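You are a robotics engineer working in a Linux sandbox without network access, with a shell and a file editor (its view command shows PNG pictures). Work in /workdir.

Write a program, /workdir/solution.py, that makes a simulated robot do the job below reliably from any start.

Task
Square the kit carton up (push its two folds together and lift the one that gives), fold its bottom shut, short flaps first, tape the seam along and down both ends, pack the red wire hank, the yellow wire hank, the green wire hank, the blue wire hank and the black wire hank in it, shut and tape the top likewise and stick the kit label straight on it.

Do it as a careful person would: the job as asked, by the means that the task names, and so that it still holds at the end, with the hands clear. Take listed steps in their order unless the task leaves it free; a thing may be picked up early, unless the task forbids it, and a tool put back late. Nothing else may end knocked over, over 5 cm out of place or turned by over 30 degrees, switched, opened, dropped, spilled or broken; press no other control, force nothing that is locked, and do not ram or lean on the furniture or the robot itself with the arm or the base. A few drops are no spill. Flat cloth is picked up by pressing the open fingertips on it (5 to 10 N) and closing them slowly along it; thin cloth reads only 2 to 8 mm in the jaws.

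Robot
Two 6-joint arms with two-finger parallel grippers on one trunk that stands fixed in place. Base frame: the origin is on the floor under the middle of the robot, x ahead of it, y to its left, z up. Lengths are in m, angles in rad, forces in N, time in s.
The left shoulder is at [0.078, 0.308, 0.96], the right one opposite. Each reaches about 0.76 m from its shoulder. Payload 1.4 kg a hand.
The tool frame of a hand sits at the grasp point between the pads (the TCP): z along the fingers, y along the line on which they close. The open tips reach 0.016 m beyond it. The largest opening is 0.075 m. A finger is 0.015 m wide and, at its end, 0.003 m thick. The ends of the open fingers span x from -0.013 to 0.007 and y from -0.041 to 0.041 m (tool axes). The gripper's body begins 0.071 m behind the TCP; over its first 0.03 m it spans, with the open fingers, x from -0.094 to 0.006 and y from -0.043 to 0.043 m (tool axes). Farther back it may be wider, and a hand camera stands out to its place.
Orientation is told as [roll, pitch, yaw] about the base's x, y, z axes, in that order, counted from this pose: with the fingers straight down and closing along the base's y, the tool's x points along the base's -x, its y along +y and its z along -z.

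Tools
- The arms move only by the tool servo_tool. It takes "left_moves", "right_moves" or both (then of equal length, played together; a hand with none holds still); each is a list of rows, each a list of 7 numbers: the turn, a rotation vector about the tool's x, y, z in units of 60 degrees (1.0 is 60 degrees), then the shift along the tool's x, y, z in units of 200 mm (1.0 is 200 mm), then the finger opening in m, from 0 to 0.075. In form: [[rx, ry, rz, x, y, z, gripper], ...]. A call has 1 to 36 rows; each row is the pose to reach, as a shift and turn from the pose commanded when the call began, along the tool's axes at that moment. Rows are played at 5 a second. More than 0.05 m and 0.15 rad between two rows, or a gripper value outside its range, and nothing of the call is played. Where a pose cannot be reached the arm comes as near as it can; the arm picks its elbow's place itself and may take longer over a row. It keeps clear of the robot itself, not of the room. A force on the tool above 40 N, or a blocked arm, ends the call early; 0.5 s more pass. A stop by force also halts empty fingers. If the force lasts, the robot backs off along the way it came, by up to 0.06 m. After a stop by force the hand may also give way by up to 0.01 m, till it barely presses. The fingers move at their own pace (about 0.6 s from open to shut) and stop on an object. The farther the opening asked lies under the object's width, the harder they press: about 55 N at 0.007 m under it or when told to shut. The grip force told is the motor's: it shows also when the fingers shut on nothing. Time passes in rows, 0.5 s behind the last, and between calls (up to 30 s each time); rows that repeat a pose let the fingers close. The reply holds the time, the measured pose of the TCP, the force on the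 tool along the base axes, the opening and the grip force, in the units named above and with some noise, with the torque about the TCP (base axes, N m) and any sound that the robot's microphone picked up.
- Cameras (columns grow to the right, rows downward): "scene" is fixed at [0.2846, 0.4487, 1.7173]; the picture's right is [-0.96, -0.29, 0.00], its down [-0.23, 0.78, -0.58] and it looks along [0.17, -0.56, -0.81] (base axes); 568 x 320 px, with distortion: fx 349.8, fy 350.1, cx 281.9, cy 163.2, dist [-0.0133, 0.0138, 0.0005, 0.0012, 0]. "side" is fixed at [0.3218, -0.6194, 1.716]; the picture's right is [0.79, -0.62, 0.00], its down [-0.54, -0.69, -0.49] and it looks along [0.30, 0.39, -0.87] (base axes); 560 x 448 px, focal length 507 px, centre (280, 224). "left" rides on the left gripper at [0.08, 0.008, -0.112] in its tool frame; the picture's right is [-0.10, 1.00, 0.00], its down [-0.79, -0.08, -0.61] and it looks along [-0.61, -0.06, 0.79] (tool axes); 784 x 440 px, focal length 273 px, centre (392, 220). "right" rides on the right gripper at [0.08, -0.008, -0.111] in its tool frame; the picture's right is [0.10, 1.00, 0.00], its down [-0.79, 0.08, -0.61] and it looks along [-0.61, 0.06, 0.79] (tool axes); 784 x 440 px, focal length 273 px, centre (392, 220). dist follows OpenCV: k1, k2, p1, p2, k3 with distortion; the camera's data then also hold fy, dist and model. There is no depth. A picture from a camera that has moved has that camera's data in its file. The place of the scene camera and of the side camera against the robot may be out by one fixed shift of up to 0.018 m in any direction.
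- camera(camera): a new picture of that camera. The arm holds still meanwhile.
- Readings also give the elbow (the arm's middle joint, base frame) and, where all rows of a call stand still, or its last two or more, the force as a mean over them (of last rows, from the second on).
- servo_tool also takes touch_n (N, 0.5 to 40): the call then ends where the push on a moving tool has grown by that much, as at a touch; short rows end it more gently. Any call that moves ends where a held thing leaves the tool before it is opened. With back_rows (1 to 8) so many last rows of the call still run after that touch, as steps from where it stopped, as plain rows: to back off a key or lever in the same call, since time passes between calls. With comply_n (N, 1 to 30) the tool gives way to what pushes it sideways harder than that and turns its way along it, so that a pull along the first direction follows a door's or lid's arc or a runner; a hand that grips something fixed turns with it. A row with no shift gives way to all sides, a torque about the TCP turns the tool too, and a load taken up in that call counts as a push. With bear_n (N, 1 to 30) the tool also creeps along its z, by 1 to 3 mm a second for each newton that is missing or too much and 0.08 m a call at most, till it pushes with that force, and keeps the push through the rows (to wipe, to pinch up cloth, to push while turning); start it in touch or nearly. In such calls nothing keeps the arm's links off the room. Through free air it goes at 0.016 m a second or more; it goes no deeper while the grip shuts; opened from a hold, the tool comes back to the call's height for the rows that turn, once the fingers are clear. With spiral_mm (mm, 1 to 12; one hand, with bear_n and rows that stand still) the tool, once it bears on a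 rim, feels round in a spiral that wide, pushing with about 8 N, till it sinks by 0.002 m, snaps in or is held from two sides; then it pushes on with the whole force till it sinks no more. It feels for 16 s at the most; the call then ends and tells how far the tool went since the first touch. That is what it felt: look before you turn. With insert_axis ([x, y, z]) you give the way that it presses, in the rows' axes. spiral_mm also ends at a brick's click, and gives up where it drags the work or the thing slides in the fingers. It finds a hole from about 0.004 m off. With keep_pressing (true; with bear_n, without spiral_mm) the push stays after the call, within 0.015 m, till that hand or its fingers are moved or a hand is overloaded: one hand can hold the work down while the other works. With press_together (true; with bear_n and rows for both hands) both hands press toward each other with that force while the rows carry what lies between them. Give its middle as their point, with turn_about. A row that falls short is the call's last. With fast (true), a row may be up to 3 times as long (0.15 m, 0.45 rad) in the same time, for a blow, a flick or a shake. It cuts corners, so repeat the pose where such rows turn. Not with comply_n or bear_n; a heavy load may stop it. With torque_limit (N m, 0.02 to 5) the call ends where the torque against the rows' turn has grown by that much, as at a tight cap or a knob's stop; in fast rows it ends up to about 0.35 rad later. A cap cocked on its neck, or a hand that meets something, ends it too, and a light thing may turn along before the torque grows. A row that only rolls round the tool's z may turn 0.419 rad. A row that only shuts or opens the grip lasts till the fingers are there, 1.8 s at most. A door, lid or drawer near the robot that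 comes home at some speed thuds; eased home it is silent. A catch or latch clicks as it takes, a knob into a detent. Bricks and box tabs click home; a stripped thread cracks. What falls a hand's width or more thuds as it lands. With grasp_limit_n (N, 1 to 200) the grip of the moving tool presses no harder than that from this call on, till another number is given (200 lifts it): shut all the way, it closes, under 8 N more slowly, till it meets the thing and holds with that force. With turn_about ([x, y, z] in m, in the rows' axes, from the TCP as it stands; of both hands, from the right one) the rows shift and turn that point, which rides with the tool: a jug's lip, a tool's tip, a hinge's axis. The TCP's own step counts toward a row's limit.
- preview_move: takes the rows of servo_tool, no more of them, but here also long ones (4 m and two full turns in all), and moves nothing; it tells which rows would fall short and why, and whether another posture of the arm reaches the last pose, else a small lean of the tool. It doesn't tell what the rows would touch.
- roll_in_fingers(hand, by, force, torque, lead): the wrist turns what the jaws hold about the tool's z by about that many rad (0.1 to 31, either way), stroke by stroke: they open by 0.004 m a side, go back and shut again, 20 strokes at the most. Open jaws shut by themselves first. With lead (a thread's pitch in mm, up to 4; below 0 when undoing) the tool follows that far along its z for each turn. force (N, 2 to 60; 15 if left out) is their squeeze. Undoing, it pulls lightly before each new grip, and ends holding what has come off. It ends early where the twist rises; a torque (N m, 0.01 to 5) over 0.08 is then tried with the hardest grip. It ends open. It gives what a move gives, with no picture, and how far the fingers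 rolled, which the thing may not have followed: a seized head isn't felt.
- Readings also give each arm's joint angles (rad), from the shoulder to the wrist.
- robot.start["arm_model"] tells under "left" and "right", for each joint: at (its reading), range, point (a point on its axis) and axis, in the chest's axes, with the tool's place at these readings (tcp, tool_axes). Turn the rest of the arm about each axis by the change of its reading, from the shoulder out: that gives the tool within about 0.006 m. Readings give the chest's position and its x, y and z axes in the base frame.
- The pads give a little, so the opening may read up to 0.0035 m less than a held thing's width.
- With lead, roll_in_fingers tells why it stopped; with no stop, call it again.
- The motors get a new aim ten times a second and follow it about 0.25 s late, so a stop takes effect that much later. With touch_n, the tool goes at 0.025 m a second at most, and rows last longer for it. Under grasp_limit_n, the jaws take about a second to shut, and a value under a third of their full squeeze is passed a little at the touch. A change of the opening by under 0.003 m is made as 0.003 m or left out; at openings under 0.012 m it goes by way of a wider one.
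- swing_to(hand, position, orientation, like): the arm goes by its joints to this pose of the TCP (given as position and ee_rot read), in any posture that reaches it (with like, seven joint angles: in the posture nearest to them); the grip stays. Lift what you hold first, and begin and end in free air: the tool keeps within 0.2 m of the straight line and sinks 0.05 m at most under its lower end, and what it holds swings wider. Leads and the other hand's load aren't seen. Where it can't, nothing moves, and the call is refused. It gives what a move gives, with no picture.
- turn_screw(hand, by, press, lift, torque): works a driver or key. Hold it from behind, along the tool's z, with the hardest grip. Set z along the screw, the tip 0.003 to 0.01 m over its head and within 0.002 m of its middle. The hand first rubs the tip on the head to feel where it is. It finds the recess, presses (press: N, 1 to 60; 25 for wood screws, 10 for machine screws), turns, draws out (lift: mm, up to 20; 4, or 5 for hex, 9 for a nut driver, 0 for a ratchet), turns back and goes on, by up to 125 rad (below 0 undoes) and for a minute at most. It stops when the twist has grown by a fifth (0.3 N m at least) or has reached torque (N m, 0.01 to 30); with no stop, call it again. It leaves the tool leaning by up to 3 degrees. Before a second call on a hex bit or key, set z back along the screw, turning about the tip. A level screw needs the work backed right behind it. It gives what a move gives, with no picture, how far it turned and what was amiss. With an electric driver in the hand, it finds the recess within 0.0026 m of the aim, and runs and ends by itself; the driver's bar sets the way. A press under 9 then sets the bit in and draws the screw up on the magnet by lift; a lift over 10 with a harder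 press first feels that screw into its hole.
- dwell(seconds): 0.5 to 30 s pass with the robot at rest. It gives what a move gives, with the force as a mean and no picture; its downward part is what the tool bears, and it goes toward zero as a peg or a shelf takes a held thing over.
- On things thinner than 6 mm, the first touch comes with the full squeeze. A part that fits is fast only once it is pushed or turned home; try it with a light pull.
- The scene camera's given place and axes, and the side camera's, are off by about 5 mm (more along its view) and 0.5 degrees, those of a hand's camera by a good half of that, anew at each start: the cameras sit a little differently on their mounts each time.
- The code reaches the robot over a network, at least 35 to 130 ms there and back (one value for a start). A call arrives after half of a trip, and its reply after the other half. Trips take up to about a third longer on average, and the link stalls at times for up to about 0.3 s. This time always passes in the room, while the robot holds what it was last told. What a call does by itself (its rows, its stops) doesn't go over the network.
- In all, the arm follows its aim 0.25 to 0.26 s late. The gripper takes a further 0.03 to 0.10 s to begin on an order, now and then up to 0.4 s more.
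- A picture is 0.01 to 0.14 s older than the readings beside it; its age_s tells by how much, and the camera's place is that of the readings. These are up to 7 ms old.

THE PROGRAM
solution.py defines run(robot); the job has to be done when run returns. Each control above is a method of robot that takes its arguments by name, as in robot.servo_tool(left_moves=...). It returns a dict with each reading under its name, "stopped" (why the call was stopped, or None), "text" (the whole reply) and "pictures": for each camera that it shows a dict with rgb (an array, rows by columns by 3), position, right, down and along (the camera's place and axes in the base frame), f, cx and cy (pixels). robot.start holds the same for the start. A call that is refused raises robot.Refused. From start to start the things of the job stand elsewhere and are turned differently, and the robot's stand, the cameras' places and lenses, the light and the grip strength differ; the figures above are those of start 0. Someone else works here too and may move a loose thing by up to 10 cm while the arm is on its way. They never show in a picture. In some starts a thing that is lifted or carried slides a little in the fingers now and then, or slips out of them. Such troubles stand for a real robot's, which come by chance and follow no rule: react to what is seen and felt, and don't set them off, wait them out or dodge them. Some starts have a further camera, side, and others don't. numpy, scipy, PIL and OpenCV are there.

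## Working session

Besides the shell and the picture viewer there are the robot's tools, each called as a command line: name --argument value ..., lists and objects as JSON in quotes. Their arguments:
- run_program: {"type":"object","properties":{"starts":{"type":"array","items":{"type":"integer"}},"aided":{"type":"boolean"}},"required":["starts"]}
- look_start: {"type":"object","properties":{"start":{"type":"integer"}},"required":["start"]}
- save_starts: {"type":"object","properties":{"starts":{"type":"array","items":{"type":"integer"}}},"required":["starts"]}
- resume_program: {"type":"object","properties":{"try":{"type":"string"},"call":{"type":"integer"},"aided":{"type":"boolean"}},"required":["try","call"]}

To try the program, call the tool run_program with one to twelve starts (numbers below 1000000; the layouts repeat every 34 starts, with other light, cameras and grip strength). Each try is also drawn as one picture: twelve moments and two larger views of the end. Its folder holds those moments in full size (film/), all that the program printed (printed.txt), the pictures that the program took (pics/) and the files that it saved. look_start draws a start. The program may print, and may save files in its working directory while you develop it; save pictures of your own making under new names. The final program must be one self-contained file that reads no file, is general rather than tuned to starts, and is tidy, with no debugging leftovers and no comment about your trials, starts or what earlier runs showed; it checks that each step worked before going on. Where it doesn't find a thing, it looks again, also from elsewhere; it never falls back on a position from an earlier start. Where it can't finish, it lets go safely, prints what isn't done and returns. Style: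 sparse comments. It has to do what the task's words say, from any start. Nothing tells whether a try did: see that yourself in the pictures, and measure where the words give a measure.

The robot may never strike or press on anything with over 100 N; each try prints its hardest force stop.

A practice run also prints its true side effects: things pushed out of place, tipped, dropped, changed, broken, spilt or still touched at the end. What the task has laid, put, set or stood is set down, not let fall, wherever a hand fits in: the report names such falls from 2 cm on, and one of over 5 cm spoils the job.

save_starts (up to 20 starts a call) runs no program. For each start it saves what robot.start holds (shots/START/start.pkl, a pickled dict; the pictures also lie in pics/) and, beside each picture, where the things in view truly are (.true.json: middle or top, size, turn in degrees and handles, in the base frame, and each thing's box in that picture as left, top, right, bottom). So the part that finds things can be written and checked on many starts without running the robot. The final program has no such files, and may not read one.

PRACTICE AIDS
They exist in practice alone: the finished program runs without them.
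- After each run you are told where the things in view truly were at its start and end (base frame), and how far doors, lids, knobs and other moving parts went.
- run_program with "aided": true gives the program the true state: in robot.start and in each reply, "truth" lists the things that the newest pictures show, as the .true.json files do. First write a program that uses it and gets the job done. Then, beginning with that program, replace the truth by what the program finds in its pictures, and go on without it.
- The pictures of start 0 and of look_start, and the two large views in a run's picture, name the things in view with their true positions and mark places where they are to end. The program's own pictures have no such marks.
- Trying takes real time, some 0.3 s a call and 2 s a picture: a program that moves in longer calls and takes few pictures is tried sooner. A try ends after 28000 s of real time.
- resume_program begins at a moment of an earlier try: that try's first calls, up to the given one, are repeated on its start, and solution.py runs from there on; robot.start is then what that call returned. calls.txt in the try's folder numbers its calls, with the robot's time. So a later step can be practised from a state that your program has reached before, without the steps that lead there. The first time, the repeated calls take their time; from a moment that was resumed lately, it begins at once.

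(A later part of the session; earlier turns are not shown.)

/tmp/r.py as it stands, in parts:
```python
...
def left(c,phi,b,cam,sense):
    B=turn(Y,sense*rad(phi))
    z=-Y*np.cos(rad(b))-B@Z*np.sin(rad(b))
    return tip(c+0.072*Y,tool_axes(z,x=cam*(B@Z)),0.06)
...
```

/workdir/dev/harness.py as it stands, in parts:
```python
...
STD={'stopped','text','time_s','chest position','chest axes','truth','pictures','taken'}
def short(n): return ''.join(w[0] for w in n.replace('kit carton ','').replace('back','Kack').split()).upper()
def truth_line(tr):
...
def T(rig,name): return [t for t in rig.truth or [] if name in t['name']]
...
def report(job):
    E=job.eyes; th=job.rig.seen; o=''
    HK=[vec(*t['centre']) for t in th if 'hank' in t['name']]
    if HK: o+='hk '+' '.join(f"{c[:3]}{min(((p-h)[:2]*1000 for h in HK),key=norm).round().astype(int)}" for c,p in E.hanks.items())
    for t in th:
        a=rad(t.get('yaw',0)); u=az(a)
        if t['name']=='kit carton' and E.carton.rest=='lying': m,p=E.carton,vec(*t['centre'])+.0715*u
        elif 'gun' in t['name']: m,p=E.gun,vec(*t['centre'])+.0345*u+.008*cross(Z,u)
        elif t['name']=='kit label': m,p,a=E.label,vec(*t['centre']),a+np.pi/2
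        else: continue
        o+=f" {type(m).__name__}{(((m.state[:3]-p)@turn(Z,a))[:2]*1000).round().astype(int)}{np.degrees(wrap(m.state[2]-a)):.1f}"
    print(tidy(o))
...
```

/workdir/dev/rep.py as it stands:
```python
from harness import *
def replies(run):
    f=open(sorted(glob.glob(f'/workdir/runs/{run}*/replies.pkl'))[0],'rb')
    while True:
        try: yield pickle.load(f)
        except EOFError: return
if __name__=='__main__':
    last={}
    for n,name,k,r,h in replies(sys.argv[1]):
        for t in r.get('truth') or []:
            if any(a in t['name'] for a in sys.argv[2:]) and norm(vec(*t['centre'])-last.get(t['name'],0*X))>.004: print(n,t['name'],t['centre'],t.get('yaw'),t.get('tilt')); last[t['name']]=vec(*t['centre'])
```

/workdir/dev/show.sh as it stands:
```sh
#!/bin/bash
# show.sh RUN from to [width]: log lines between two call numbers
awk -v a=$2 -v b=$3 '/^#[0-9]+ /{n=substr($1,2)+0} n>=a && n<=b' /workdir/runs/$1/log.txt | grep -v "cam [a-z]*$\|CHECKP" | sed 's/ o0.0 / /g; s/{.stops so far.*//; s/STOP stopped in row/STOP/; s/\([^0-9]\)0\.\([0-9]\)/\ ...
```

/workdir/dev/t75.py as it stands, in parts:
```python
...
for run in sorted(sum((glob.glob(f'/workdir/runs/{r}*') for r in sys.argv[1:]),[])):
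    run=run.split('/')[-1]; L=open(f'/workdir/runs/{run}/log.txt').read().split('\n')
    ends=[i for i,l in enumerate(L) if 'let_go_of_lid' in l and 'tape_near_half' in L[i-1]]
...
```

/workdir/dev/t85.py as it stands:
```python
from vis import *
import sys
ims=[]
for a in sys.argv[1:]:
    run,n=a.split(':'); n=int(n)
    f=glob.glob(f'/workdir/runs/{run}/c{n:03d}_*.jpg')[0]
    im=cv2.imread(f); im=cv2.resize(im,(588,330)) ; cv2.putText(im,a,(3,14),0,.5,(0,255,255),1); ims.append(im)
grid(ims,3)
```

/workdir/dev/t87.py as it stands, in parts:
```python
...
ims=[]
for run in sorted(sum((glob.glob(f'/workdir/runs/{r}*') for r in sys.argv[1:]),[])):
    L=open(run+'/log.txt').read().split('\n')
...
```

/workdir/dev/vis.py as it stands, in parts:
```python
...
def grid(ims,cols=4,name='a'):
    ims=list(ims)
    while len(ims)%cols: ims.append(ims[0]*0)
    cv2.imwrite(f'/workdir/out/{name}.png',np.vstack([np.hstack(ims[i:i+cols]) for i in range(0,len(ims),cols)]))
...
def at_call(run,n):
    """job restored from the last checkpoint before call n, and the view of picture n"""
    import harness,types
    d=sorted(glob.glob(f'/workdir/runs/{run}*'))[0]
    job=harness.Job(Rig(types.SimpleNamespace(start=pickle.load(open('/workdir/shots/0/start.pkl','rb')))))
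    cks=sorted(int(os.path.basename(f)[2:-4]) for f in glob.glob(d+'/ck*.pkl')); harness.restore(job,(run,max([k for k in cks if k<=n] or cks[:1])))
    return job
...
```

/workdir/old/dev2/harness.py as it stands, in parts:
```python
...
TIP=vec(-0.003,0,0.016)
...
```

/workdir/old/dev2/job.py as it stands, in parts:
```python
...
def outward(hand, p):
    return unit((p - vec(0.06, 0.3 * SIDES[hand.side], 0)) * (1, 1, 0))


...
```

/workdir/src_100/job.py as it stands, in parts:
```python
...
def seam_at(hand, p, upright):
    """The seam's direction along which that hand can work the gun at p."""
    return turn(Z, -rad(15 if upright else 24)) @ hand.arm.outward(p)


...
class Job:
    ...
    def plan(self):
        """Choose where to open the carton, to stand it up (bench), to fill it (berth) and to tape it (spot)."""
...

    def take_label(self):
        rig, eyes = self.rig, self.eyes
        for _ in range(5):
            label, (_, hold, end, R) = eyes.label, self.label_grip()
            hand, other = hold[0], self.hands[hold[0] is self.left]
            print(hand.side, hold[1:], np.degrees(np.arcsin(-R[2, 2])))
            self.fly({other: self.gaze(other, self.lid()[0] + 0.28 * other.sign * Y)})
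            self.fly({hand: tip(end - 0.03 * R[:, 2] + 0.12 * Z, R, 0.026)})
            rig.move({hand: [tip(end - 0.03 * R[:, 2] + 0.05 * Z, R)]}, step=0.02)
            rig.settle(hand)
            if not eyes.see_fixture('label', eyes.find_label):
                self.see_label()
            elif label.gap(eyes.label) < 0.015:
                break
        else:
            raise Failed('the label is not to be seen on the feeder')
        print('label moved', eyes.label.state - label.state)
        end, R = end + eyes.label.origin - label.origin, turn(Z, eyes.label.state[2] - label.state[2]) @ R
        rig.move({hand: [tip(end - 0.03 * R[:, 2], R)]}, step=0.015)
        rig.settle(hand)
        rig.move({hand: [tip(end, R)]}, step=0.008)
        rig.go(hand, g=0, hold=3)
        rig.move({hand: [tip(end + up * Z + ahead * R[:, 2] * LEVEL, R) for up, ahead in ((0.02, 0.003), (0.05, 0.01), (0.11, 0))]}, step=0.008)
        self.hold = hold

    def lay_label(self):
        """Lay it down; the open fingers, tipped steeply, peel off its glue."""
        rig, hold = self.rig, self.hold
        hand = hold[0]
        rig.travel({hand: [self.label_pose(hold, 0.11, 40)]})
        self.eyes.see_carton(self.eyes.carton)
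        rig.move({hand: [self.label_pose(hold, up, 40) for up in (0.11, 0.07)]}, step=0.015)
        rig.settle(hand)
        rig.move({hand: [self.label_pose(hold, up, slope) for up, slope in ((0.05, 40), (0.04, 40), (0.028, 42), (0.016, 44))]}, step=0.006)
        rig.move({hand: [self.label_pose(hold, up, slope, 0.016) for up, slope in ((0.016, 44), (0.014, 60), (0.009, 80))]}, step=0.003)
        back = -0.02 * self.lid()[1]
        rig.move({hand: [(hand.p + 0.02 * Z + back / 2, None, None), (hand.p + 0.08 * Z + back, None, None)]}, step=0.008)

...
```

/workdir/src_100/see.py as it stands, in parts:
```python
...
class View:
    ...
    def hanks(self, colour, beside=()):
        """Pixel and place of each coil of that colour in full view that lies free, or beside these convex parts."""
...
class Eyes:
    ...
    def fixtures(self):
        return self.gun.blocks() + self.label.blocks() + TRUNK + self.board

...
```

```bash
cd /workdir/dev; cat > t88.py <<'E'
from rep import *
for run in sorted(sum((glob.glob(f'/workdir/runs/{r}*') for r in sys.argv[1:]),[])):
    run=run.split('/')[-1]
    L=[l for l in open(f'/workdir/runs/{run}/log.txt')]
    log={int(l.split()[0][1:]):l.split()[2] for l in L if l.startswith('#') and len(l.split())>2}
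    hold=[l.strip() for l in L if l.startswith(('left (','right ('))]
    o=''; box=None; lab0=None
    for n,name,k,r,H in replies(run):
        tr=r.get('truth') or []; g=[t for t in tr if t['name']=='kit label']; box=([t for t in tr if t['name']=='kit carton'] or [box])[0]
        w=log.get(n,'')
        if not g or not w.startswith(('lay_label','take_label')): continue
        h=H[hold[-1].split()[0]]; t=g[0]; c=vec(*t['centre']); tp=h['pos']+h['rot']@TIP
        if w.startswith('take_label'):
            lab0=(h['rot'].T@(c-tp)*1000).round(); continue
        if lab0 is not None: o+=f' || grip{lab0}'; lab0=None; cnt=0
        cnt+=1
        if cnt>=3: o+=f' [z{(c[2]-.835)*1000:.0f} t{t["tilt"]} tip{(tp[2]-.835)*1000:.0f}]'
    if o: print(run[1:].replace('_start','.'),hold[-1],o)
E
python t88.py 100_ 099_ 098_ | cut -c1-330
```

```text
98.71 right (-1, -30) 35.0  || grip[-18.   5.  28.] [z13 t7 tip17] [z13 t0 tip12] [z0 t0 tip89]
98.72 right (-1, 0) 35.0  || grip[-1.  1. 39.] [z11 t1 tip16] [z13 t4 tip12] [z0 t0 tip91]
98.74 right (-1, 0) 35.0  || grip[ 5. 66. 97.] [z-20 t1 tip16] [z-20 t1 tip13] [z-20 t1 tip90] || grip[ 3.  2. 37.] [z11 t0 tip17] [z12 t0 tip14] [z0 t0 tip92]
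98.75 right (1, 0) 15.0  || grip[-2. -4. 36.] [z12 t2 tip16] [z12 t0 tip12] [z0 t0 tip89]
98.76 right (-1, 15) 15.0  || grip[ 9.  7. 38.] [z12 t3 tip19] [z11 t0 tip12] [z0 t0 tip89]
98.77 left (1, -30) 15.0  || grip[12. -4. 29.] [z41 t45 tip67] [z42 t46 tip68] [z10 t1 tip15] [z14 t12 tip11] [z0 t0 tip91]
98.78 right (-1, 0) 15.0  || grip[ 5.  6. 27.] [z48 t46 tip69] [z12 t3 tip14] [z13 t17 tip12] [z0 t0 tip90]
99.68 right (1, 0) 55.0  || grip[  1. -30. 114.] [z-23 t12 tip69] [z-23 t12 tip16] [z-23 t12 tip10] [z-23 t12 tip90] || grip[  5. -18. 106.] [z-9 t49 tip66] [z-9 t49 tip70] [z-9 t49 tip15] [z-9 t49 tip16] [z-9 t49 tip82] || grip[  6. -23. 107.] [z-13 t37 tip65] [z-13 t37 tip71] [z-13 t37 tip12] [z-13 t37 tip2] [z-13 t37 tip92]
99.70 left (1, -30) 15.0  || grip[13. -4. 28.] [z37 t45 tip67] [z40 t45 tip70] [z10 t1 tip17] [z9 t0 tip11] [z0 t0 tip89]
99.73 right (-1, 0) 15.0  || grip[-1.  4. 38.] [z12 t3 tip18] [z14 t12 tip11] [z0 t0 tip90]
99.80 left (1, -15) 15.0  || grip[-2. -3. 37.] [z39 t45 tip66] [z45 t45 tip74] [z11 t2 tip17] [z11 t0 tip12] [z0 t0 tip93]
99.82 right (1, -15) 15.0  || grip[11. -6. 32.] [z49 t45 tip72] [z13 t7 tip16] [z14 t1 tip12] [z0 t1 tip89]
99.84 right (-1, 0) 35.0  || grip[-0.  4. 37.] [z12 t3 tip17] [z13 t0 tip14] [z0 t0 tip91]
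99.85 left (1, -30) 15.0  || grip[ 9. -2. 35.] [z39 t46 tip69] [z12 t3 tip18] [z7 t3 tip12] [z2 t3 tip88]
99.86 right (1, 0) 35.0  || grip[ 2. -3. 34.] [z46 t45 tip70] [z12 t3 tip16] [z9 t0 tip13] [z0 t0 tip89]
00.88 right (1, 15) 15.0  || grip[-13.  -5.  38.] [z44 t46 tip69] [z42 t47 tip69] [z12 t3 tip17] [z14 t0 tip12] [z0 t0 tip89]
00.89 left (1, 0) 25.0  || grip[-1. -2. 36.] [z40 t45 tip68] [z11 t2 tip17] [z11 t0 tip10] [z0 t0 tip90]
00.90 right (1, 0) 15.0  || grip[-4. -3. 38.] [z12 t3 tip18] [z12 t0 tip12] [z0 t0 tip92]
00.91 right (-1, 0) 15.0  || grip[-7. 95. 66.] [z-20 t0 tip15] [z-20 t0 tip12] [z-20 t0 tip91] || grip[-0.  4. 36.] [z14 t10 tip18] [z21 t31 tip13] [z65 t78 tip92] [z92 t45 tip110] [z52 t45 tip71] [z15 t13 tip14] [z19 t21 tip13] [z0 t0 tip91]
00.92 right (-1, 0) 35.0  || grip[ 3.  3. 40.] [z12 t4 tip19] [z12 t0 tip14] [z0 t0 tip92]
00.93 left (1, -15) 15.0  || grip[ 3. -3. 38.] [z42 t45 tip69] [z42 t46 tip70] [z11 t1 tip15] [z15 t13 tip9] [z0 t0 tip95]
00.95 right (-1, -15) 15.0  || grip[-7.  6. 35.] [z12 t3 tip17] [z13 t0 tip11] [z0 t0 tip89]
00.96 right (-1, 0) 15.0  || grip[-5.  5. 42.] [z43 t45 tip70] [z12 t3 tip18] [z11 t0 tip11] [z0 t0 tip91]
00.97 right (1, 0) 15.0  || grip[-0. -5. 33.] [z13 t7 tip17] [z14 t0 tip13] [z0 t0 tip90]
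00.98 right (-1, 0) 15.0  || grip[-0.  4. 36.] [z12 t3 tip18] [z12 t0 tip12] [z0 t0 tip91]
```

```bash
cd /workdir/dev; grep plan ../runs/100_start94/log.txt; ./show.sh 100_start94 156 260 200 | grep -v " cam " | head -75
```

```text
== plan
plan [ 0.42 -0.28  0.74] [ 0.4  -0.13  0.74] [ 0.4  -0.11  0.74] [ 0.44 -0.07  0.74]
Carton inverted [ .388 -.127] [-89  90  87  -0  87  -7] 227 [0   .03]
== fold_long
#157 fly:111  L[.362 .149 1.021] F[-2 -1 3] e[2 -1 1][0 -1 0] R[.463 -.128 1.015] F[-8 -2 -4] o.0505 e[4 -1 0][0 0 0]
Carton inverted [ .387 -.127] [-89  90  86  -1  86  -9] 216 [.01 .03]
#162 carry_box:507  R[.457 -.126 .954] F[13 3 3] o.0505 e[-2 -1 -1][0 1 0]
#163 carry_box:508  R[.458 -.126 .953] F[12 3 3] o.0027 e[-1 -1 -2][0 0 0]  | KBF=-1 LW=89 RW=89 C[.312, -.128, .856] yaw-89.0 tilt90
#164 carry_box:511  R[.434 -.131 .959] F[9 5 5] o.0027 e[-18 6 -4][1 4 4]  | LW=93 RW=93 C[.385, .011, .864] yaw-167.0 tilt90
#165 carry_box:512  R[.435 -.132 .96 ] F[-2 1 -2] o.0029 e[-18 6 -3][1 4 3]
#166 carry_box:512  R[.435 -.133 .96 ] F[-2 2 -1] o.003 e[-17 4 -3][1 4 2]
#167 carry_box:513  R[.433 -.133 .958] F[8 6 8] o.003 e[-20 5 3][1 4 2]
#168 carry_box:514  R[.452 -.14 .958] F[7 5 3] o.0401 e[-1 -2 3][0 -1 0]  | KBF=-6 C[.382, .011, .856] yaw-167.0 tilt90
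#169 carry_box:515  R[.455 -.139 1.017] F[-10 -3 -5] o.0401 e[3 -1 2][0 -1 0]
Carton inverted [ .401 -.058] [13 92 85 -8 86  2] 182 [.03 .01]
#174 fly:111  L[.361 .15 1.019] F[-1 -1 2] e[1 0 -1][0 0 0] R[.417 -.129 1.016] F[10 4 5] o.05 e[0 -1 1][0 0 0]
Carton inverted [ .401 -.058] [13 92 86 -8 85  0] 199 [.02 0  ]
#179 carry_box:507  R[.417 -.128 .955] F[8 3 4] o.05 e[0 -1 0][0 1 0]
#180 carry_box:508  R[.418 -.127 .955] F[7 3 3] o.0027 e[0 0 0][0 0 1]  | KBF=-1 LW=91 RW=91
#181 carry_box:511  R[.433 -.141 .96 ] F[-14 -3 -4] o.0027 e[-21 2 -3][0 5 3]  | LW=93 RW=93 C[.389, .002, .865] yaw-169.0 tilt90
#182 carry_box:512  R[.434 -.142 .96 ] F[-14 -2 -3] o.0027 e[-20 1 -3][0 5 3]
#183 carry_box:512  R[.435 -.143 .96 ] F[-17 -4 -4] o.0029 e[-18 0 -3][0 4 2]
#184 carry_box:513  R[.434 -.142 .959] F[4 3 14] o.0029 e[-20 1 4][0 4 3]
#185 carry_box:514  R[.453 -.142 .954] F[1 1 5] o.0397 e[-1 1 -1][0 0 0]  | KBF=-6 C[.385, .001, .856] yaw-167.0 tilt90
#186 carry_box:515  R[.457 -.142 1.016] F[-10 -3 -5] o.0397 e[3 1 1][0 -1 0]
Carton inverted [ .403 -.068] [13 92 85 -9 84  2] 186 [.03 .01]
#191 fly:111  L[.361 .15 1.017] F[-1 -1 2] e[1 0 -3][0 0 0] R[.418 -.141 1.017] F[9 3 6] o.0498 e[-1 -2 2][0 0 0]
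Carton inverted [ .403 -.068] [13 92 86 -8 83 -0] 207 [.02 0  ]
#196 carry_box:507  R[.419 -.14 .958] F[5 2 5] o.0498 e[0 -2 3][0 0 0]
#197 carry_box:508  R[.42 -.139 .957] F[5 3 5] o.0027 e[1 0 2][1 0 1]  | KBF=-1 LW=91 RW=91 C[.384, .003, .856] yaw-166.0 tilt90
#198 carry_box:511  R[.434 -.142 .963] F[-14 -2 -2] o.0027 e[-20 0 0][-1 4 3]  | LW=93 RW=93 C[.389, .001, .864] yaw-168.0 tilt90
#199 carry_box:512  R[.436 -.143 .963] F[-14 -2 1] o.0029 e[-18 -1 0][-1 4 3]
#200 carry_box:512  R[.437 -.143 .963] F[-12 -2 6] o.003 e[-17 -1 0][0 4 2]
#201 carry_box:513  R[.436 -.143 .962] F[3 2 15] o.003 e[-18 -1 7][0 4 2]
#202 carry_box:514  R[.454 -.14 .951] F[0 1 5] o.0401 e[0 1 -4][0 1 0]  | KBF=-5 C[.385, -.002, .856] yaw-167.0 tilt90
#203 carry_box:515  R[.457 -.14 1.019] F[-9 -3 -5] o.0401 e[3 2 4][0 -1 0]
Carton inverted [ .404 -.071] [13 93 85 -9 82  2] 191 [.03 .01]
#208 fly:111  L[.361 .15 1.016] F[-2 0 0] e[1 0 -4][0 0 0] R[.42 -.141 1.018] F[7 2 5] o.05 e[-1 0 3][0 0 0]
Carton inverted [ .404 -.071] [13 93 85 -8 80 -0] 192 [.02 .01]
#213 carry_box:507  R[.419 -.142 .951] F[7 4 4] o.05 e[-1 -1 -4][0 1 0]
#214 carry_box:508  R[.419 -.14 .951] F[6 2 2] o.0027 e[-1 0 -4][0 0 1]  | LW=91 RW=91 C[.385, .0, .856] yaw-166.0 tilt90
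#215 carry_box:511  R[.431 -.143 .958] F[-14 -4 -5] o.0027 e[-23 -1 -5][-1 5 3]  | LW=93 RW=93 C[.39, .0, .865] yaw-169.0 tilt90
#216 carry_box:512  R[.433 -.144 .958] F[-16 -3 -4] o.0029 e[-21 -2 -5][-1 5 2]
#217 carry_box:512  R[.434 -.144 .959] F[-18 -6 -3] o.0029 e[-20 -2 -4][-1 5 2]  | KBF=-1
#218 carry_box:513  R[.433 -.143 .958] F[3 2 14] o.0029 e[-21 -2 3][-1 5 2]
#219 carry_box:514  R[.452 -.14 .952] F[-0 1 5] o.0399 e[-2 1 -3][0 0 0]  | KBF=-5 C[.383, -.003, .856] yaw-167.0 tilt90
#220 carry_box:515  R[.455 -.142 1.015] F[-11 -2 -5] o.0399 e[1 0 0][0 -1 0]
Carton inverted [ .401 -.072] [13 92 85 -9 79  2] 187 [.02 0  ]
#225 fly:111  L[.361 .15 1.015] F[-3 2 -1] e[1 0 -5][0 0 0] R[.419 -.144 1.016] F[9 3 5] o.05 e[1 -1 1][0 0 0]
Carton inverted [ .401 -.072] [14 92 86 -7 78 -0] 190 [.01 .01]
#230 carry_box:507  R[.417 -.144 .952] F[7 2 3] o.05 e[-1 -2 -3][0 1 0]
#231 carry_box:508  R[.418 -.143 .952] F[6 1 2] o.0027 e[0 0 -3][0 0 0]  | LW=91 RW=91
#232 carry_box:511  R[.433 -.143 .96 ] F[-14 -4 -4] o.0027 e[-21 -2 -3][-1 5 2]  | KBF=-1 LW=93 RW=93 C[.393, -.001, .865] yaw-170.0 tilt89
#233 carry_box:512  R[.434 -.144 .959] F[-14 -4 -2] o.0027 e[-20 -3 -4][-1 5 2]
#234 carry_box:512  R[.436 -.144 .959] F[-12 -4 -1] o.0029 e[-18 -3 -4][-1 4 1]
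#235 carry_box:513  R[.434 -.145 .957] F[3 4 13] o.0027 e[-20 -3 2][-1 4 2]
#236 carry_box:514  R[.452 -.144 .953] F[-1 1 4] o.0397 e[-2 -3 -2][0 0 0]  | KBF=-5 C[.39, -.004, .857] yaw-168.0 tilt90
#237 carry_box:515  R[.454 -.144 1.015] F[-10 -4 -6] o.0397 e[0 -2 0][0 0 0]
Carton inverted [ .407 -.074] [12 93 85 -8 76  2] 195 [.02 .01]
#242 fly:111  L[.361 .15 1.015] F[0 0 2] e[1 0 -5][0 0 0] R[.421 -.146 1.019] F[8 4 5] o.0498 e[-1 -1 4][0 0 0]
Carton inverted [ .407 -.074] [12 93 86 -7 75 -0] 197 [.01 .01]
#247 carry_box:507  R[.419 -.146 .952] F[8 4 3] o.0498 e[-3 -2 -3][0 1 0]
#248 carry_box:508  R[.419 -.146 .952] F[5 2 2] o.0027 e[-2 -1 -3][0 1 0]  | KBF=-1 LW=91 RW=91
#249 carry_box:511  R[.432 -.148 .96 ] F[-14 -4 -5] o.0027 e[-22 -7 -3][-2 5 2]  | LW=93 RW=93 C[.395, -.006, .864] yaw-170.0 tilt89
#250 carry_box:512  R[.434 -.147 .96 ] F[-15 -7 -2] o.0027 e[-20 -7 -3][-2 5 2]
#251 carry_box:512  R[.434 -.149 .959] F[7 3 7] o.0029 e[-20 -8 -4][-2 5 1]  | KBF=1 C[.396, -.007, .866] yaw-170.0 tilt90
#252 carry_box:513  R[.432 -.15 .957] F[7 4 6] o.0027 e[-22 -9 2][-2 5 1]
#253 carry_box:514  R[.453 -.143 .959] F[7 4 3] o.0397 e[-1 -2 4][0 0 0]  | KBF=-5 C[.391, -.01, .856] yaw-167.0 tilt90
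#254 carry_box:515  R[.456 -.142 1.016] F[-10 -4 -6] o.0397 e[2 -1 1][0 0 0]
Carton inverted [ .41  -.079] [13 93 86 -8 75  2] 197 [.02 .02]
#259 fly:111  L[.361 .15 1.015] F[-1 0 2] e[1 0 -5][0 0 0] R[.427 -.15 1.016] F[9 3 5] o.0498 e[1 -1 1][0 0 0]
```

```bash
cd /workdir/dev; python t85.py 100_start94:187 100_start94:188 100_start94:189 100_start94:175 100_start94:176 100_start94:238; python rep.py 100_start94 feeder leaflet hank | head -30; sed -n '/^class Label/,/^class Eyes/p' ../src/see.py | head -70; grep -n "leaflet\|def fixtures" -A0 ../src/see.py
```

```text
1 wire hank [0.322, -0.048, 0.753] 76.0 0
1 wire hank [0.399, 0.068, 0.753] 16.0 0
1 wire hank [0.277, 0.229, 0.753] 109.0 0
1 wire hank [0.429, -0.043, 0.753] 3.0 0
1 wire hank [0.287, 0.115, 0.753] 66.0 0
1 label feeder [0.556, 0.052, 0.777] -100.0 0
2 wire hank [0.322, -0.048, 0.753] 76.0 0
2 wire hank [0.399, 0.068, 0.753] 16.0 0
2 wire hank [0.277, 0.229, 0.753] 109.0 0
2 wire hank [0.429, -0.043, 0.753] 3.0 0
2 wire hank [0.287, 0.115, 0.753] 66.0 0
3 wire hank [0.322, -0.048, 0.753] 76.0 0
3 wire hank [0.399, 0.068, 0.753] 16.0 0
3 wire hank [0.277, 0.229, 0.753] 109.0 0
3 wire hank [0.429, -0.043, 0.753] 3.0 0
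3 wire hank [0.287, 0.115, 0.753] 66.0 0
4 wire hank [0.322, -0.048, 0.753] 76.0 0
4 wire hank [0.399, 0.068, 0.753] 16.0 0
4 wire hank [0.277, 0.229, 0.753] 109.0 0
4 wire hank [0.429, -0.043, 0.753] 3.0 0
4 wire hank [0.287, 0.115, 0.753] 66.0 0
5 wire hank [0.322, -0.048, 0.753] 76.0 0
5 wire hank [0.399, 0.068, 0.753] 16.0 0
5 wire hank [0.277, 0.229, 0.753] 109.0 0
5 wire hank [0.429, -0.043, 0.753] 3.0 0
5 wire hank [0.287, 0.115, 0.753] 66.0 0
6 wire hank [0.322, -0.048, 0.753] 76.0 0
6 wire hank [0.399, 0.068, 0.753] 16.0 0
6 wire hank [0.277, 0.229, 0.753] 109.0 0
6 wire hank [0.429, -0.043, 0.753] 3.0 0
class Label(Model):
    colour, height, least, most = 'white', LABEL_Z, 10, 0.45

    def shape(self, _):
        return [brick((self.height - TABLE) * Z, (0.045, 0.028, 0.0002))]

    def masks(self, view):
        own = morph(view.masks['white'], cv2.MORPH_CLOSE, 2)
        return own, ~own & (view.bright > 0.15)

    def feeder(self):
        return brick(self.origin + 0.038 * self.axes[:, 0] + 0.037 * Z, (0.064, 0.05, 0.04), self.axes.T)

    def blocks(self):
        return [block(self.origin + 0.038 * self.axes[:, 0], LABEL_Z, self.along(), (0.06, 0.06)),
                block(self.origin, LABEL_Z, self.along(), (0.045, 0.028))]


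def votes(views, mask, z):
    """For each cell of the level z: how many views show that colour there."""
    return sum(view.shows(mask, GRID + z * Z).astype('f4') for view in views)


def peak(values):
    return GRID[np.unravel_index(np.argmax(values), values.shape)]


def near(p, radius):
    return np.linalg.norm((GRID - p)[..., :2], axis=-1) < radius


def agreed(points, radius):
    """Indices of the largest group of points that lie together."""
    gaps = np.array([[norm(a - b) for a in points] for b in points])
    return np.flatnonzero(gaps[np.argmax(np.exp(-(gaps / radius) ** 2).sum(1))] < 1.5 * radius)


class Eyes:
530:    def fixtures(self):Traceback (most recent call last):
  File "/workdir/dev/rep.py", line 11, in <module>
    if any(a in t['name'] for a in sys.argv[2:]) and norm(vec(*t['centre'])-last.get(t['name'],0*X))>.004: print(n,t['name'],t['centre'],t.get('yaw'),t.get('tilt')); last[t['name']]=vec(*t['centre'])
                                                                                                           ~~~~~^^^^^^^^^^^^^^^^^^^^^^^^^^^^^^^^^^^^^^^^^^^^^^^^^^^^
BrokenPipeError: [Errno 32] Broken pipe
```

View /workdir/out/a.png

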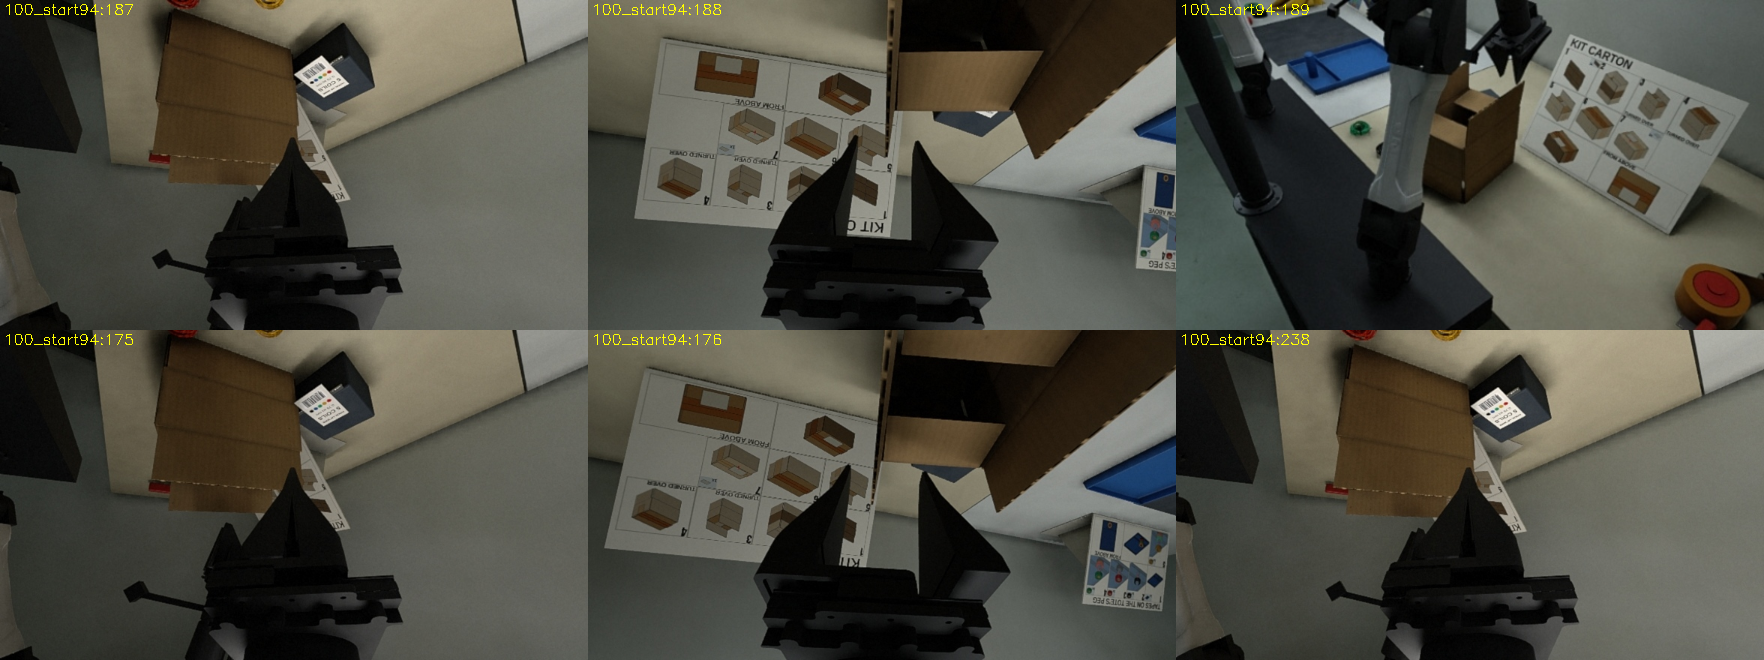

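```bash
cd /workdir/dev; sed -n '/^class Eyes/,$p' ../src/see.py | sed -n 60,260p; sed -n '/^def block/,/^class/p' ../src/see.py | head -50
```

```text
    def face_flat(self, views, flat):
        """Of the upper layer's two panels the short one lies at the low fold; a slot parts their flaps."""
        def slot(offset):
            spots = np.array([[(offset + a, side * b, 0.009) for side in (-1, 1) for b in np.linspace(0.052, 0.104, 9)]
                              for a in np.linspace(-0.012, 0.012, 25)]) @ flat.axes.T + flat.origin
            depths = []
            for view in views:
                uv = view.project(spots)
                values = view.sample(view.bright, uv)
                clear = view.sample(view.masks['card'], uv)[[0, -1]].all(0) & view.inside(uv).all(0)
                if clear.sum() > 4:
                    profile = values[:, clear].mean(1)
                    depths.append(1 - profile.min() / np.median(profile))
            return np.mean(depths) if depths else 0
        if slot(0.03) > slot(-0.03):
            flat.state[2] += np.pi
        flat.state[2] = wrap(flat.state[2])

    def find_gun(self, views):
        start = peak(blur(votes(views, 'tape', TABLE + 0.045), 9))
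        return Gun(*start[:2], 0).search(views, rad(np.arange(0, 360, 45)), 0.02).refine(views)

    def find_label(self, views):
        slate, white = votes(views, 'slate', LABEL_Z), votes(views, 'white', LABEL_Z)
        feeder = peak(blur(slate, 8))
        start = peak((blur(white, 4) - blur(white, 12)) * near(feeder, 0.11))
        label = Label(*start[:2], heading(feeder - start)).search(views, rad([0, -40, 40]), 0.012).refine(views)
        if label.axes[:, 0] @ (feeder - label.origin) < 0:
            label.state[2] += np.pi
        return label

    def fixtures(self):
        return self.gun.blocks() + self.label.blocks() + TRUNK + self.board

    def hank_blocks(self, but=None):
        return [block(p, TABLE + 0.026, radius=0.026) for colour, p in self.hanks.items() if colour != but]

    def blocks(self, but):
        sticky = block(self.label.origin, LABEL_Z + 0.004, self.label.along(), (0.045, 0.028), 0.008)
        return self.hank_blocks(but) + self.carton.blocks() + self.fixtures() + [sticky]

    def map_table(self, views):
        """Its front and left edges, and the line behind the carton up to which it is free."""
        free = sum(view.plain().astype(int) for view in views) >= 4
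        xs, ys = GRID[:, 0, 0], GRID[0, :, 1]
        self.front = np.percentile(xs[free[:, (ys > -0.4) & (ys < 0.2)].argmax(0)], 25) - 0.018
        self.side = np.percentile(ys[::-1][free[(xs > self.front + 0.03) & (xs < 0.6), ::-1].argmax(1)], 75) + 0.018
        self.board = []
        cells = GRID + TABLE * Z
        known = (clearance(cells, self.hank_blocks() + self.fixtures()) < 0.05) | (clearance(cells, self.carton.blocks()) < 0.02)
        taken = morph(~free & ~known, cv2.MORPH_OPEN, 2) & (GRID[..., 0] > self.front + 0.25)
        taken[-1] = True
        feet = np.c_[xs[taken.argmax(0)], ys + 0.17][np.abs(ys + 0.17) < 0.15]
        back, angle = max((np.percentile(feet @ (1, np.tan(a)), 10), a) for a in rad(np.arange(-20, 21, 4)))
        self.board = [block(vec(back + 0.012, -0.17, 0) + 0.15 * az(angle), TABLE + 0.1, az(angle), (0.15, 0.25))]

    def borne_out(self, model, views, most=None):
        misfit = model.misfit(views)
        print(type(model).__name__, getattr(model, 'rest', ''), model.state[:2].round(3), np.degrees(model.state[2:]).round(), model.support, np.round(misfit, 2))
        return model.support > model.least and max(misfit) < (most or model.most)

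    def see_carton(self, guess, turns=(0,), most=None):
        """Fit the carton as it is expected; True if the pictures bear that out."""
        views, self.carton = self.look(), guess
        found = copy(guess).search(views, turns).refine(views)
        if not self.borne_out(found, views, most):
            return False
        self.carton = found
        return True

    def find_carton(self, shapes):
        """Seek it all over the table, in each of these shapes."""
        views, found = self.look(), []
        for shape in map(copy, shapes):
            z = (TABLE + shape.blocks()[0][1]) / 2
            start = peak(blur(votes(views, 'card', z) - votes(views, 'tape', z), 14) * (clearance(GRID + TABLE * Z, self.board) > 0))
            shape.state = np.r_[start[:2], shape.state[2:]]
            found.append(shape.search(views, rad([0, 45, 90, 135, 180, 225, 270, 315])).refine(views))
        best = min(found, key=lambda shape: sum(shape.misfit(views)))
        if not self.borne_out(best, views):
            return False
        self.carton = best
        return True

    def see_fixture(self, name, find):
        """Fit the gun or the label anew: near where it was, else anywhere."""
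        every, found = self.look(), copy(getattr(self, name))
        sight = np.vstack(found.parts(found.state)).mean(0)
        views = [view for view in every if clearance(np.linspace(view.at, sight, 60), self.carton.blocks()).min() > 0] or every
        if not self.borne_out(found.search(views, step=0.015).refine(views), views):
            found = find(every)
            if not self.borne_out(found, views):
                return False
        setattr(self, name, found)
        return True

    def butt(self):
        """Where the gripped handle's end shows in the right hand's picture: its top row and middle column."""
        rows, columns = np.nonzero(morph(self.look('right')[0].masks['red'], cv2.MORPH_OPEN, 8))
        return vec(np.percentile(rows, 1), np.median(columns)) if len(rows) else np.zeros(2)

    def see_hank(self, colour, cameras):
        for view in self.look(*cameras):
            found = [p for uv, p in view.hanks(colour, self.carton.parts(self.carton.state) + [self.label.feeder()])
                     if self.front < p[0] < 0.8 and p[1] < self.side and clearance(p, self.board) > 0]
            if found:
                self.hanks[colour] = min(found, key=lambda p: norm(p - self.hanks.get(colour, p)))
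                return True
        return False

    def survey(self, shots):
        """Calibrate cameras and arms on the things that lie about, and map the table. True if the views agree."""
        self.fix = {name: np.zeros(15 if name in SIDES else 6) for name in [*SIDES, *self.fixed]}
        self.tint, self.hanks = {}, {}
        tints = [(shot[0], self.view(*shot).tint) for shot in shots]
        self.tint = {name: np.median([t for n, t in tints if n == name], 0) for name in self.fix}
        views = [self.view(*shot) for shot in shots]
        self.adjust(views, self.sight_hanks(views, 0.05), [], 16)
        sightings = self.sight_hanks(views, 0.02)
        self.carton = self.find_flat(views)
        self.adjust(views, sightings, [self.carton], 12)
        self.face_flat(views, self.carton)
        self.adjust(views, sightings, [self.carton], 5)
        self.gun, self.label = self.find_gun(views), self.find_label(views)
        error = self.adjust(views, sightings, [self.carton, self.gun, self.label], 3)
        print('survey', error)
        if error > 1.3 or not all(self.borne_out(copy(m).refine(views, [2]), views, 0.55 * m.most) for m in (self.carton, self.gun, self.label)):
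            return False
        for hand in self.rig.hands:
            hand.calibrate(self.fix[hand.side][6:].copy())
        self.map_table(views)
        return True
def block(centre, top, along=X, half=(0, 0), radius=0.0):
    """What stands on the table, roughly: a box with rounded corners."""
    return vec(*centre[:2]), top, along[:2], vec(*half), radius


def clearance(points, blocks):
    """Each point's distance from the nearest block (below 0: within)."""
    def distance(d):
        return np.linalg.norm(np.maximum(d, 0), axis=-1) + np.minimum(d.max(-1), 0)
    least = np.ones(points.shape[:-1])
    for centre, top, along, half, radius in blocks:
        side = distance(np.abs((points[..., :2] - centre) @ np.array([along, (-along[1], along[0])]).T) - half) - radius
        least = np.minimum(least, distance(np.stack([side, points[..., 2] - top], -1)))
    return least


TRUNK = [block(vec(-0.135, 0), 0.86, X, (0.3, 1))] + [block(vec(0.06, 0.3 * side), 1.02, radius=0.056) for side in (1, -1)]


class Model:
```

```bash
cd /workdir/dev; cat dry.py | head -60; grep -h "^plan" ../runs/09[89]_*/log.txt ../runs/100_*/log.txt | head -0; for r in ../runs/09[89]_* ../runs/100_*; do s=${r##*start}; echo "$((s%34)) $(grep -h '^plan' $r/log.txt | sed 's/0\.74//g')"; done | sort -n | uniq
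```

```text
"""Ideal robot and eyes: reach of all steps in each layout."""
from world import *
import io,contextlib
ALL=['plan','clear_hanks','square_up','stand_up','fold_short','fold_long','seal','tip_over','set_upright','pack','fold_short','fold_long','seal','stick_label','finish']
def dry(s,steps=ALL):
    J=world(s); rig,E=J.rig,J.eyes; log=[]
    for h in rig.hands: h.p,h.R=J.home(h)[:2]; h.pos,h.rot=h.p,h.R
    def play(plans,**k):
        for h in plans:
            h.q=h.goal; h.pos,h.rot=h.p,h.R; g0=h.g; h.g=plans[h][-1][1]; w=where()
            if g0!=h.g: h.opening=h.g or (.05 if any(n in w for n in('hank','put_in')) else .0217 if 'gun' in w else 0)
            if h.side=='left' and 'squeeze' in w:
                c,u=E.carton.origin,E.carton.axes[:,0]; h.pos=h.pos-u*max(0,(tip_of(h)-c)@u+.172)
        return True
    old=rig.move
    def move(paths,**k):
        w=where(1)
        for h,path in paths.items():
            p,R=h.p,h.R
            for b in path if k.get('step')!=.045 else path[-1:]:
                p,R=p if b[0] is None else b[0],R if b[1] is None else b[1]; Re=h.arm.eased(p,R)
                g=h.g if b[2] is None else b[2]; fx=E.label.blocks()[:1]+E.fixtures()[-1:]+([] if 'gun' in w or h.weight else E.gun.blocks())
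                log.append((w,h.side,h.arm.ik(p,Re)[1],np.degrees(norm(log_rot(R.T@Re))),p,room(p,Re,g,TRUNK),1 if 'label' in w else room(p,Re,g,fx)))
        return old(paths,**k)
    rig.play,rig.move,rig.settle,rig.call=play,move,lambda *a,**k:None,lambda *a,**k:{}
    def see_carton(g,*a,**k): E.carton=copy(g); return True
    J.ends_taped=lambda:True; J.seam_taped=lambda:J.fly({J.right:(lambda c,s,w:(c-.17*s-.04*w+.1*Z,facing(s,10),OPEN))(*J.lid()),J.left:J.gaze(J.left,J.lid()[0]+.06*J.lid()[2])}) or True; oldr=J.roll; J.roll=lambda *a,**k:(oldr(*a,**k),'rip')[1]
    E.see_carton=see_carton; E.see_hank=lambda *a:True; E.see_fixture=lambda *a:True; E.butt=lambda:np.zeros(2); E.look=lambda *a:[]
    E.borne_out=lambda *a:True; E.views={s_:types.SimpleNamespace(wire_end=lambda *a:[]) for s_ in SIDES}; Label.search=Label.refine=lambda s,*a,**k:s
    def draw(hand,c,height,old=J.draw_in): old(hand,c,height); E.hanks[c]=E.hanks[c]-.08*hand.arm.outward(E.hanks[c])
    J.shows_in_box=lambda c:True; J.draw_in=draw; err=''
    with contextlib.redirect_stdout(io.StringIO()):
        for st in steps:
            try: getattr(J,st)()
            except Failed as e: err=f'{st} {e} '+traceback.format_exc().split('job.py", line ')[-1].split('\n')[0]; break
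    return J,log,err
if __name__=='__main__':
    for s in map(int,sys.argv[1:]) if sys.argv[1:] else range(34):
        J,log,err=dry(s); bad={}
        near_={}
        for w,h,m,e,p,b,f in log:
            if b<.012: near_['B'+w+h[0]]=min(near_.get('B'+w+h[0],99),round(b*1000))
            if f<.005: near_['F'+w+h[0]]=min(near_.get('F'+w+h[0],99),round(f*1000))
            if m<0 or e>16: k=w+h[0]; bad[k]=min(bad.get(k,(1,0)),(round(m*100),-round(e)))
        print(s,err,' '.join(f'{k}{v[0]}/{-v[1]}' for k,v in bad.items()),*[f'{k}={v}' for k,v in near_.items()])
0 plan [ 0.44 -0.23  ] [ 0.45 -0.13  ] [ 0.45 -0.11  ] [ 0.46 -0.17  ]
1 plan [ 0.37 -0.21  ] [ 0.4  -0.13  ] [ 0.41 -0.1   ] [ 0.48 -0.13  ]
2 plan [ 0.45 -0.2   ] [ 0.4  -0.13  ] [ 0.41 -0.1   ] [ 0.46 -0.13  ]
3 plan [ 0.45 -0.23  ] [ 0.45 -0.13  ] [ 0.45 -0.08  ] [ 0.47 -0.15  ]
4 plan [ 0.44 -0.23  ] [ 0.4  -0.13  ] [ 0.41 -0.1   ] [ 0.47 -0.14  ]
5 plan [ 0.4  -0.17  ] [ 0.4  -0.13  ] [ 0.41 -0.1   ] [ 0.46 -0.14  ]
6 plan [ 0.45 -0.23  ] [ 0.4  -0.13  ] [ 0.41 -0.1   ] [ 0.45 -0.14  ]
7 plan [ 0.45 -0.23  ] [ 0.4  -0.13  ] [ 0.41 -0.1   ] [ 0.47 -0.13  ]
8 plan [ 0.4  -0.23  ] [ 0.4  -0.13  ] [ 0.41 -0.1   ] [ 0.49 -0.15  ]
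9 plan [ 0.39 -0.18  ] [ 0.4  -0.13  ] [ 0.41 -0.1   ] [ 0.47 -0.13  ]
10 plan [ 0.33 -0.23  ] [ 0.34 -0.16  ] [ 0.33 -0.13  ] [ 0.48 -0.22  ]
11 plan [ 0.35 -0.23  ] [ 0.4  -0.13  ] [ 0.4  -0.1   ] [ 0.47 -0.13  ]
12 plan [ 0.45 -0.18  ] [ 0.4  -0.13  ] [ 0.41 -0.1   ] [ 0.47 -0.13  ]
13 plan [ 0.45 -0.23  ] [ 0.4  -0.13  ] [ 0.41 -0.1   ] [ 0.46 -0.13  ]
14 plan [ 0.44 -0.24  ] [ 0.4  -0.13  ] [ 0.41 -0.1   ] [ 0.48 -0.15  ]
15 plan [ 0.36 -0.23  ] [ 0.4  -0.13  ] [ 0.41 -0.1   ] [ 0.46 -0.11  ]
16 plan [ 0.42 -0.23  ] [ 0.4  -0.13  ] [ 0.41 -0.1   ] [ 0.47 -0.13  ]
17 plan [ 0.45 -0.23  ] [ 0.45 -0.13  ] [ 0.45 -0.1   ] [ 0.47 -0.13  ]
18 plan [ 0.45 -0.23  ] [ 0.4  -0.13  ] [ 0.41 -0.1   ] [ 0.44 -0.08  ]
19 plan [ 0.45 -0.23  ] [ 0.4  -0.13  ] [ 0.41 -0.1   ] [ 0.48 -0.13  ]
20 plan [ 0.42 -0.19  ] [ 0.4  -0.13  ] [ 0.41 -0.1   ] [ 0.47 -0.14  ]
21 plan [ 0.41 -0.2   ] [ 0.4  -0.13  ] [ 0.41 -0.1   ] [ 0.44 -0.07  ]
22 plan [ 0.45 -0.23  ] [ 0.45 -0.13  ] [ 0.45 -0.08  ] [ 0.46 -0.13  ]
23 plan [ 0.45 -0.26  ] [ 0.4  -0.13  ] [ 0.41 -0.1   ] [ 0.47 -0.14  ]
24 plan [ 0.45 -0.23  ] [ 0.4  -0.13  ] [ 0.41 -0.1   ] [ 0.47 -0.13  ]
25 plan [ 0.42 -0.15  ] [ 0.4  -0.13  ] [ 0.41 -0.1   ] [ 0.47 -0.12  ]
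26 plan [ 0.42 -0.28  ] [ 0.4  -0.13  ] [ 0.4  -0.11  ] [ 0.44 -0.07  ]
27 plan [ 0.44 -0.25  ] [ 0.4  -0.13  ] [ 0.41 -0.1   ] [ 0.45 -0.09  ]
28 plan [ 0.45 -0.23  ] [ 0.4  -0.13  ] [ 0.41 -0.1   ] [ 0.47 -0.14  ]
29 plan [ 0.43 -0.19  ] [ 0.4  -0.13  ] [ 0.41 -0.1   ] [ 0.47 -0.14  ]
30 plan [ 0.39 -0.2   ] [ 0.4  -0.13  ] [ 0.41 -0.1   ] [ 0.47 -0.13  ]
31 plan [ 0.37 -0.2   ] [ 0.4  -0.13  ] [ 0.41 -0.1   ] [ 0.46 -0.1   ]
```

```bash
cd /workdir/dev; cat > t89.py <<'E'
from vis import *
import harness
from job import *
import sys
def draw(J,tag):
    k=1100; im=np.full((620,620,3),255,'u1')
    px=lambda p:(int((0.25-p[1])*k),int((0.75-p[0])*k))
    def poly(c,a,h,col,t=1):
        a=np.asarray(a)[:2]; b=np.array([-a[1],a[0]]); P=[c[:2]+i*h[0]*a+j*h[1]*b for i,j in((1,1),(1,-1),(-1,-1),(-1,1))]
        cv2.polylines(im,[np.array([px(p) for p in P])],True,col,t)
    for c,top,a,h,r in J.eyes.fixtures(): poly(c,a,h+r,(0,0,0))
    for c,p in J.eyes.hanks.items(): cv2.circle(im,px(p),int(.028*k),dict(red=(0,0,255),yellow=(0,200,200),green=(0,200,0),blue=(255,0,0),black=(0,0,0))[c],2)
    s=seam_at(J.right,J.spot,True); poly(J.spot,s,(.1,.07),(0,0,255),2); poly(J.spot+.135*s,s,(.04,.03),(0,0,255))
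    s=seam_at(J.right,J.spot,False); poly(J.spot,s,(.1,.07),(0,160,255),1)
    poly(J.berth,J.left.arm.outward(J.berth),(.1,.07),(255,0,0))
    cv2.line(im,px((J.eyes.front,1)),px((J.eyes.front,-1)),(120,120,120))
    cv2.putText(im,tag+f' {J.spot[:2].round(2)}',(3,14),0,.5,(0,0,0),1); return im
if __name__=='__main__':
    ims=[]
    for a in sys.argv[1:]:
        run,n=a.split(':'); J=at_call(run,int(n)); J.plan(); ims.append(draw(J,a))
    grid(ims,3)
E
python t89.py 100_start94:156 100_start89:138 099_start86:140 100_start95:151 100_start99:237 098_start78:150
```

```text
plan [ 0.42 -0.28  0.74] [ 0.4  -0.13  0.74] [ 0.4  -0.11  0.74] [ 0.44 -0.07  0.74]
plan [ 0.41 -0.2   0.74] [ 0.4  -0.13  0.74] [ 0.41 -0.1   0.74] [ 0.44 -0.07  0.74]
plan [ 0.45 -0.23  0.74] [ 0.4  -0.13  0.74] [ 0.41 -0.1   0.74] [ 0.44 -0.08  0.74]
plan [ 0.44 -0.25  0.74] [ 0.4  -0.13  0.74] [ 0.41 -0.1   0.74] [ 0.45 -0.09  0.74]
plan [ 0.37 -0.2   0.74] [ 0.4  -0.13  0.74] [ 0.41 -0.1   0.74] [ 0.46 -0.1   0.74]
plan [ 0.33 -0.23  0.74] [ 0.34 -0.16  0.74] [ 0.33 -0.13  0.74] [ 0.48 -0.22  0.74]
```

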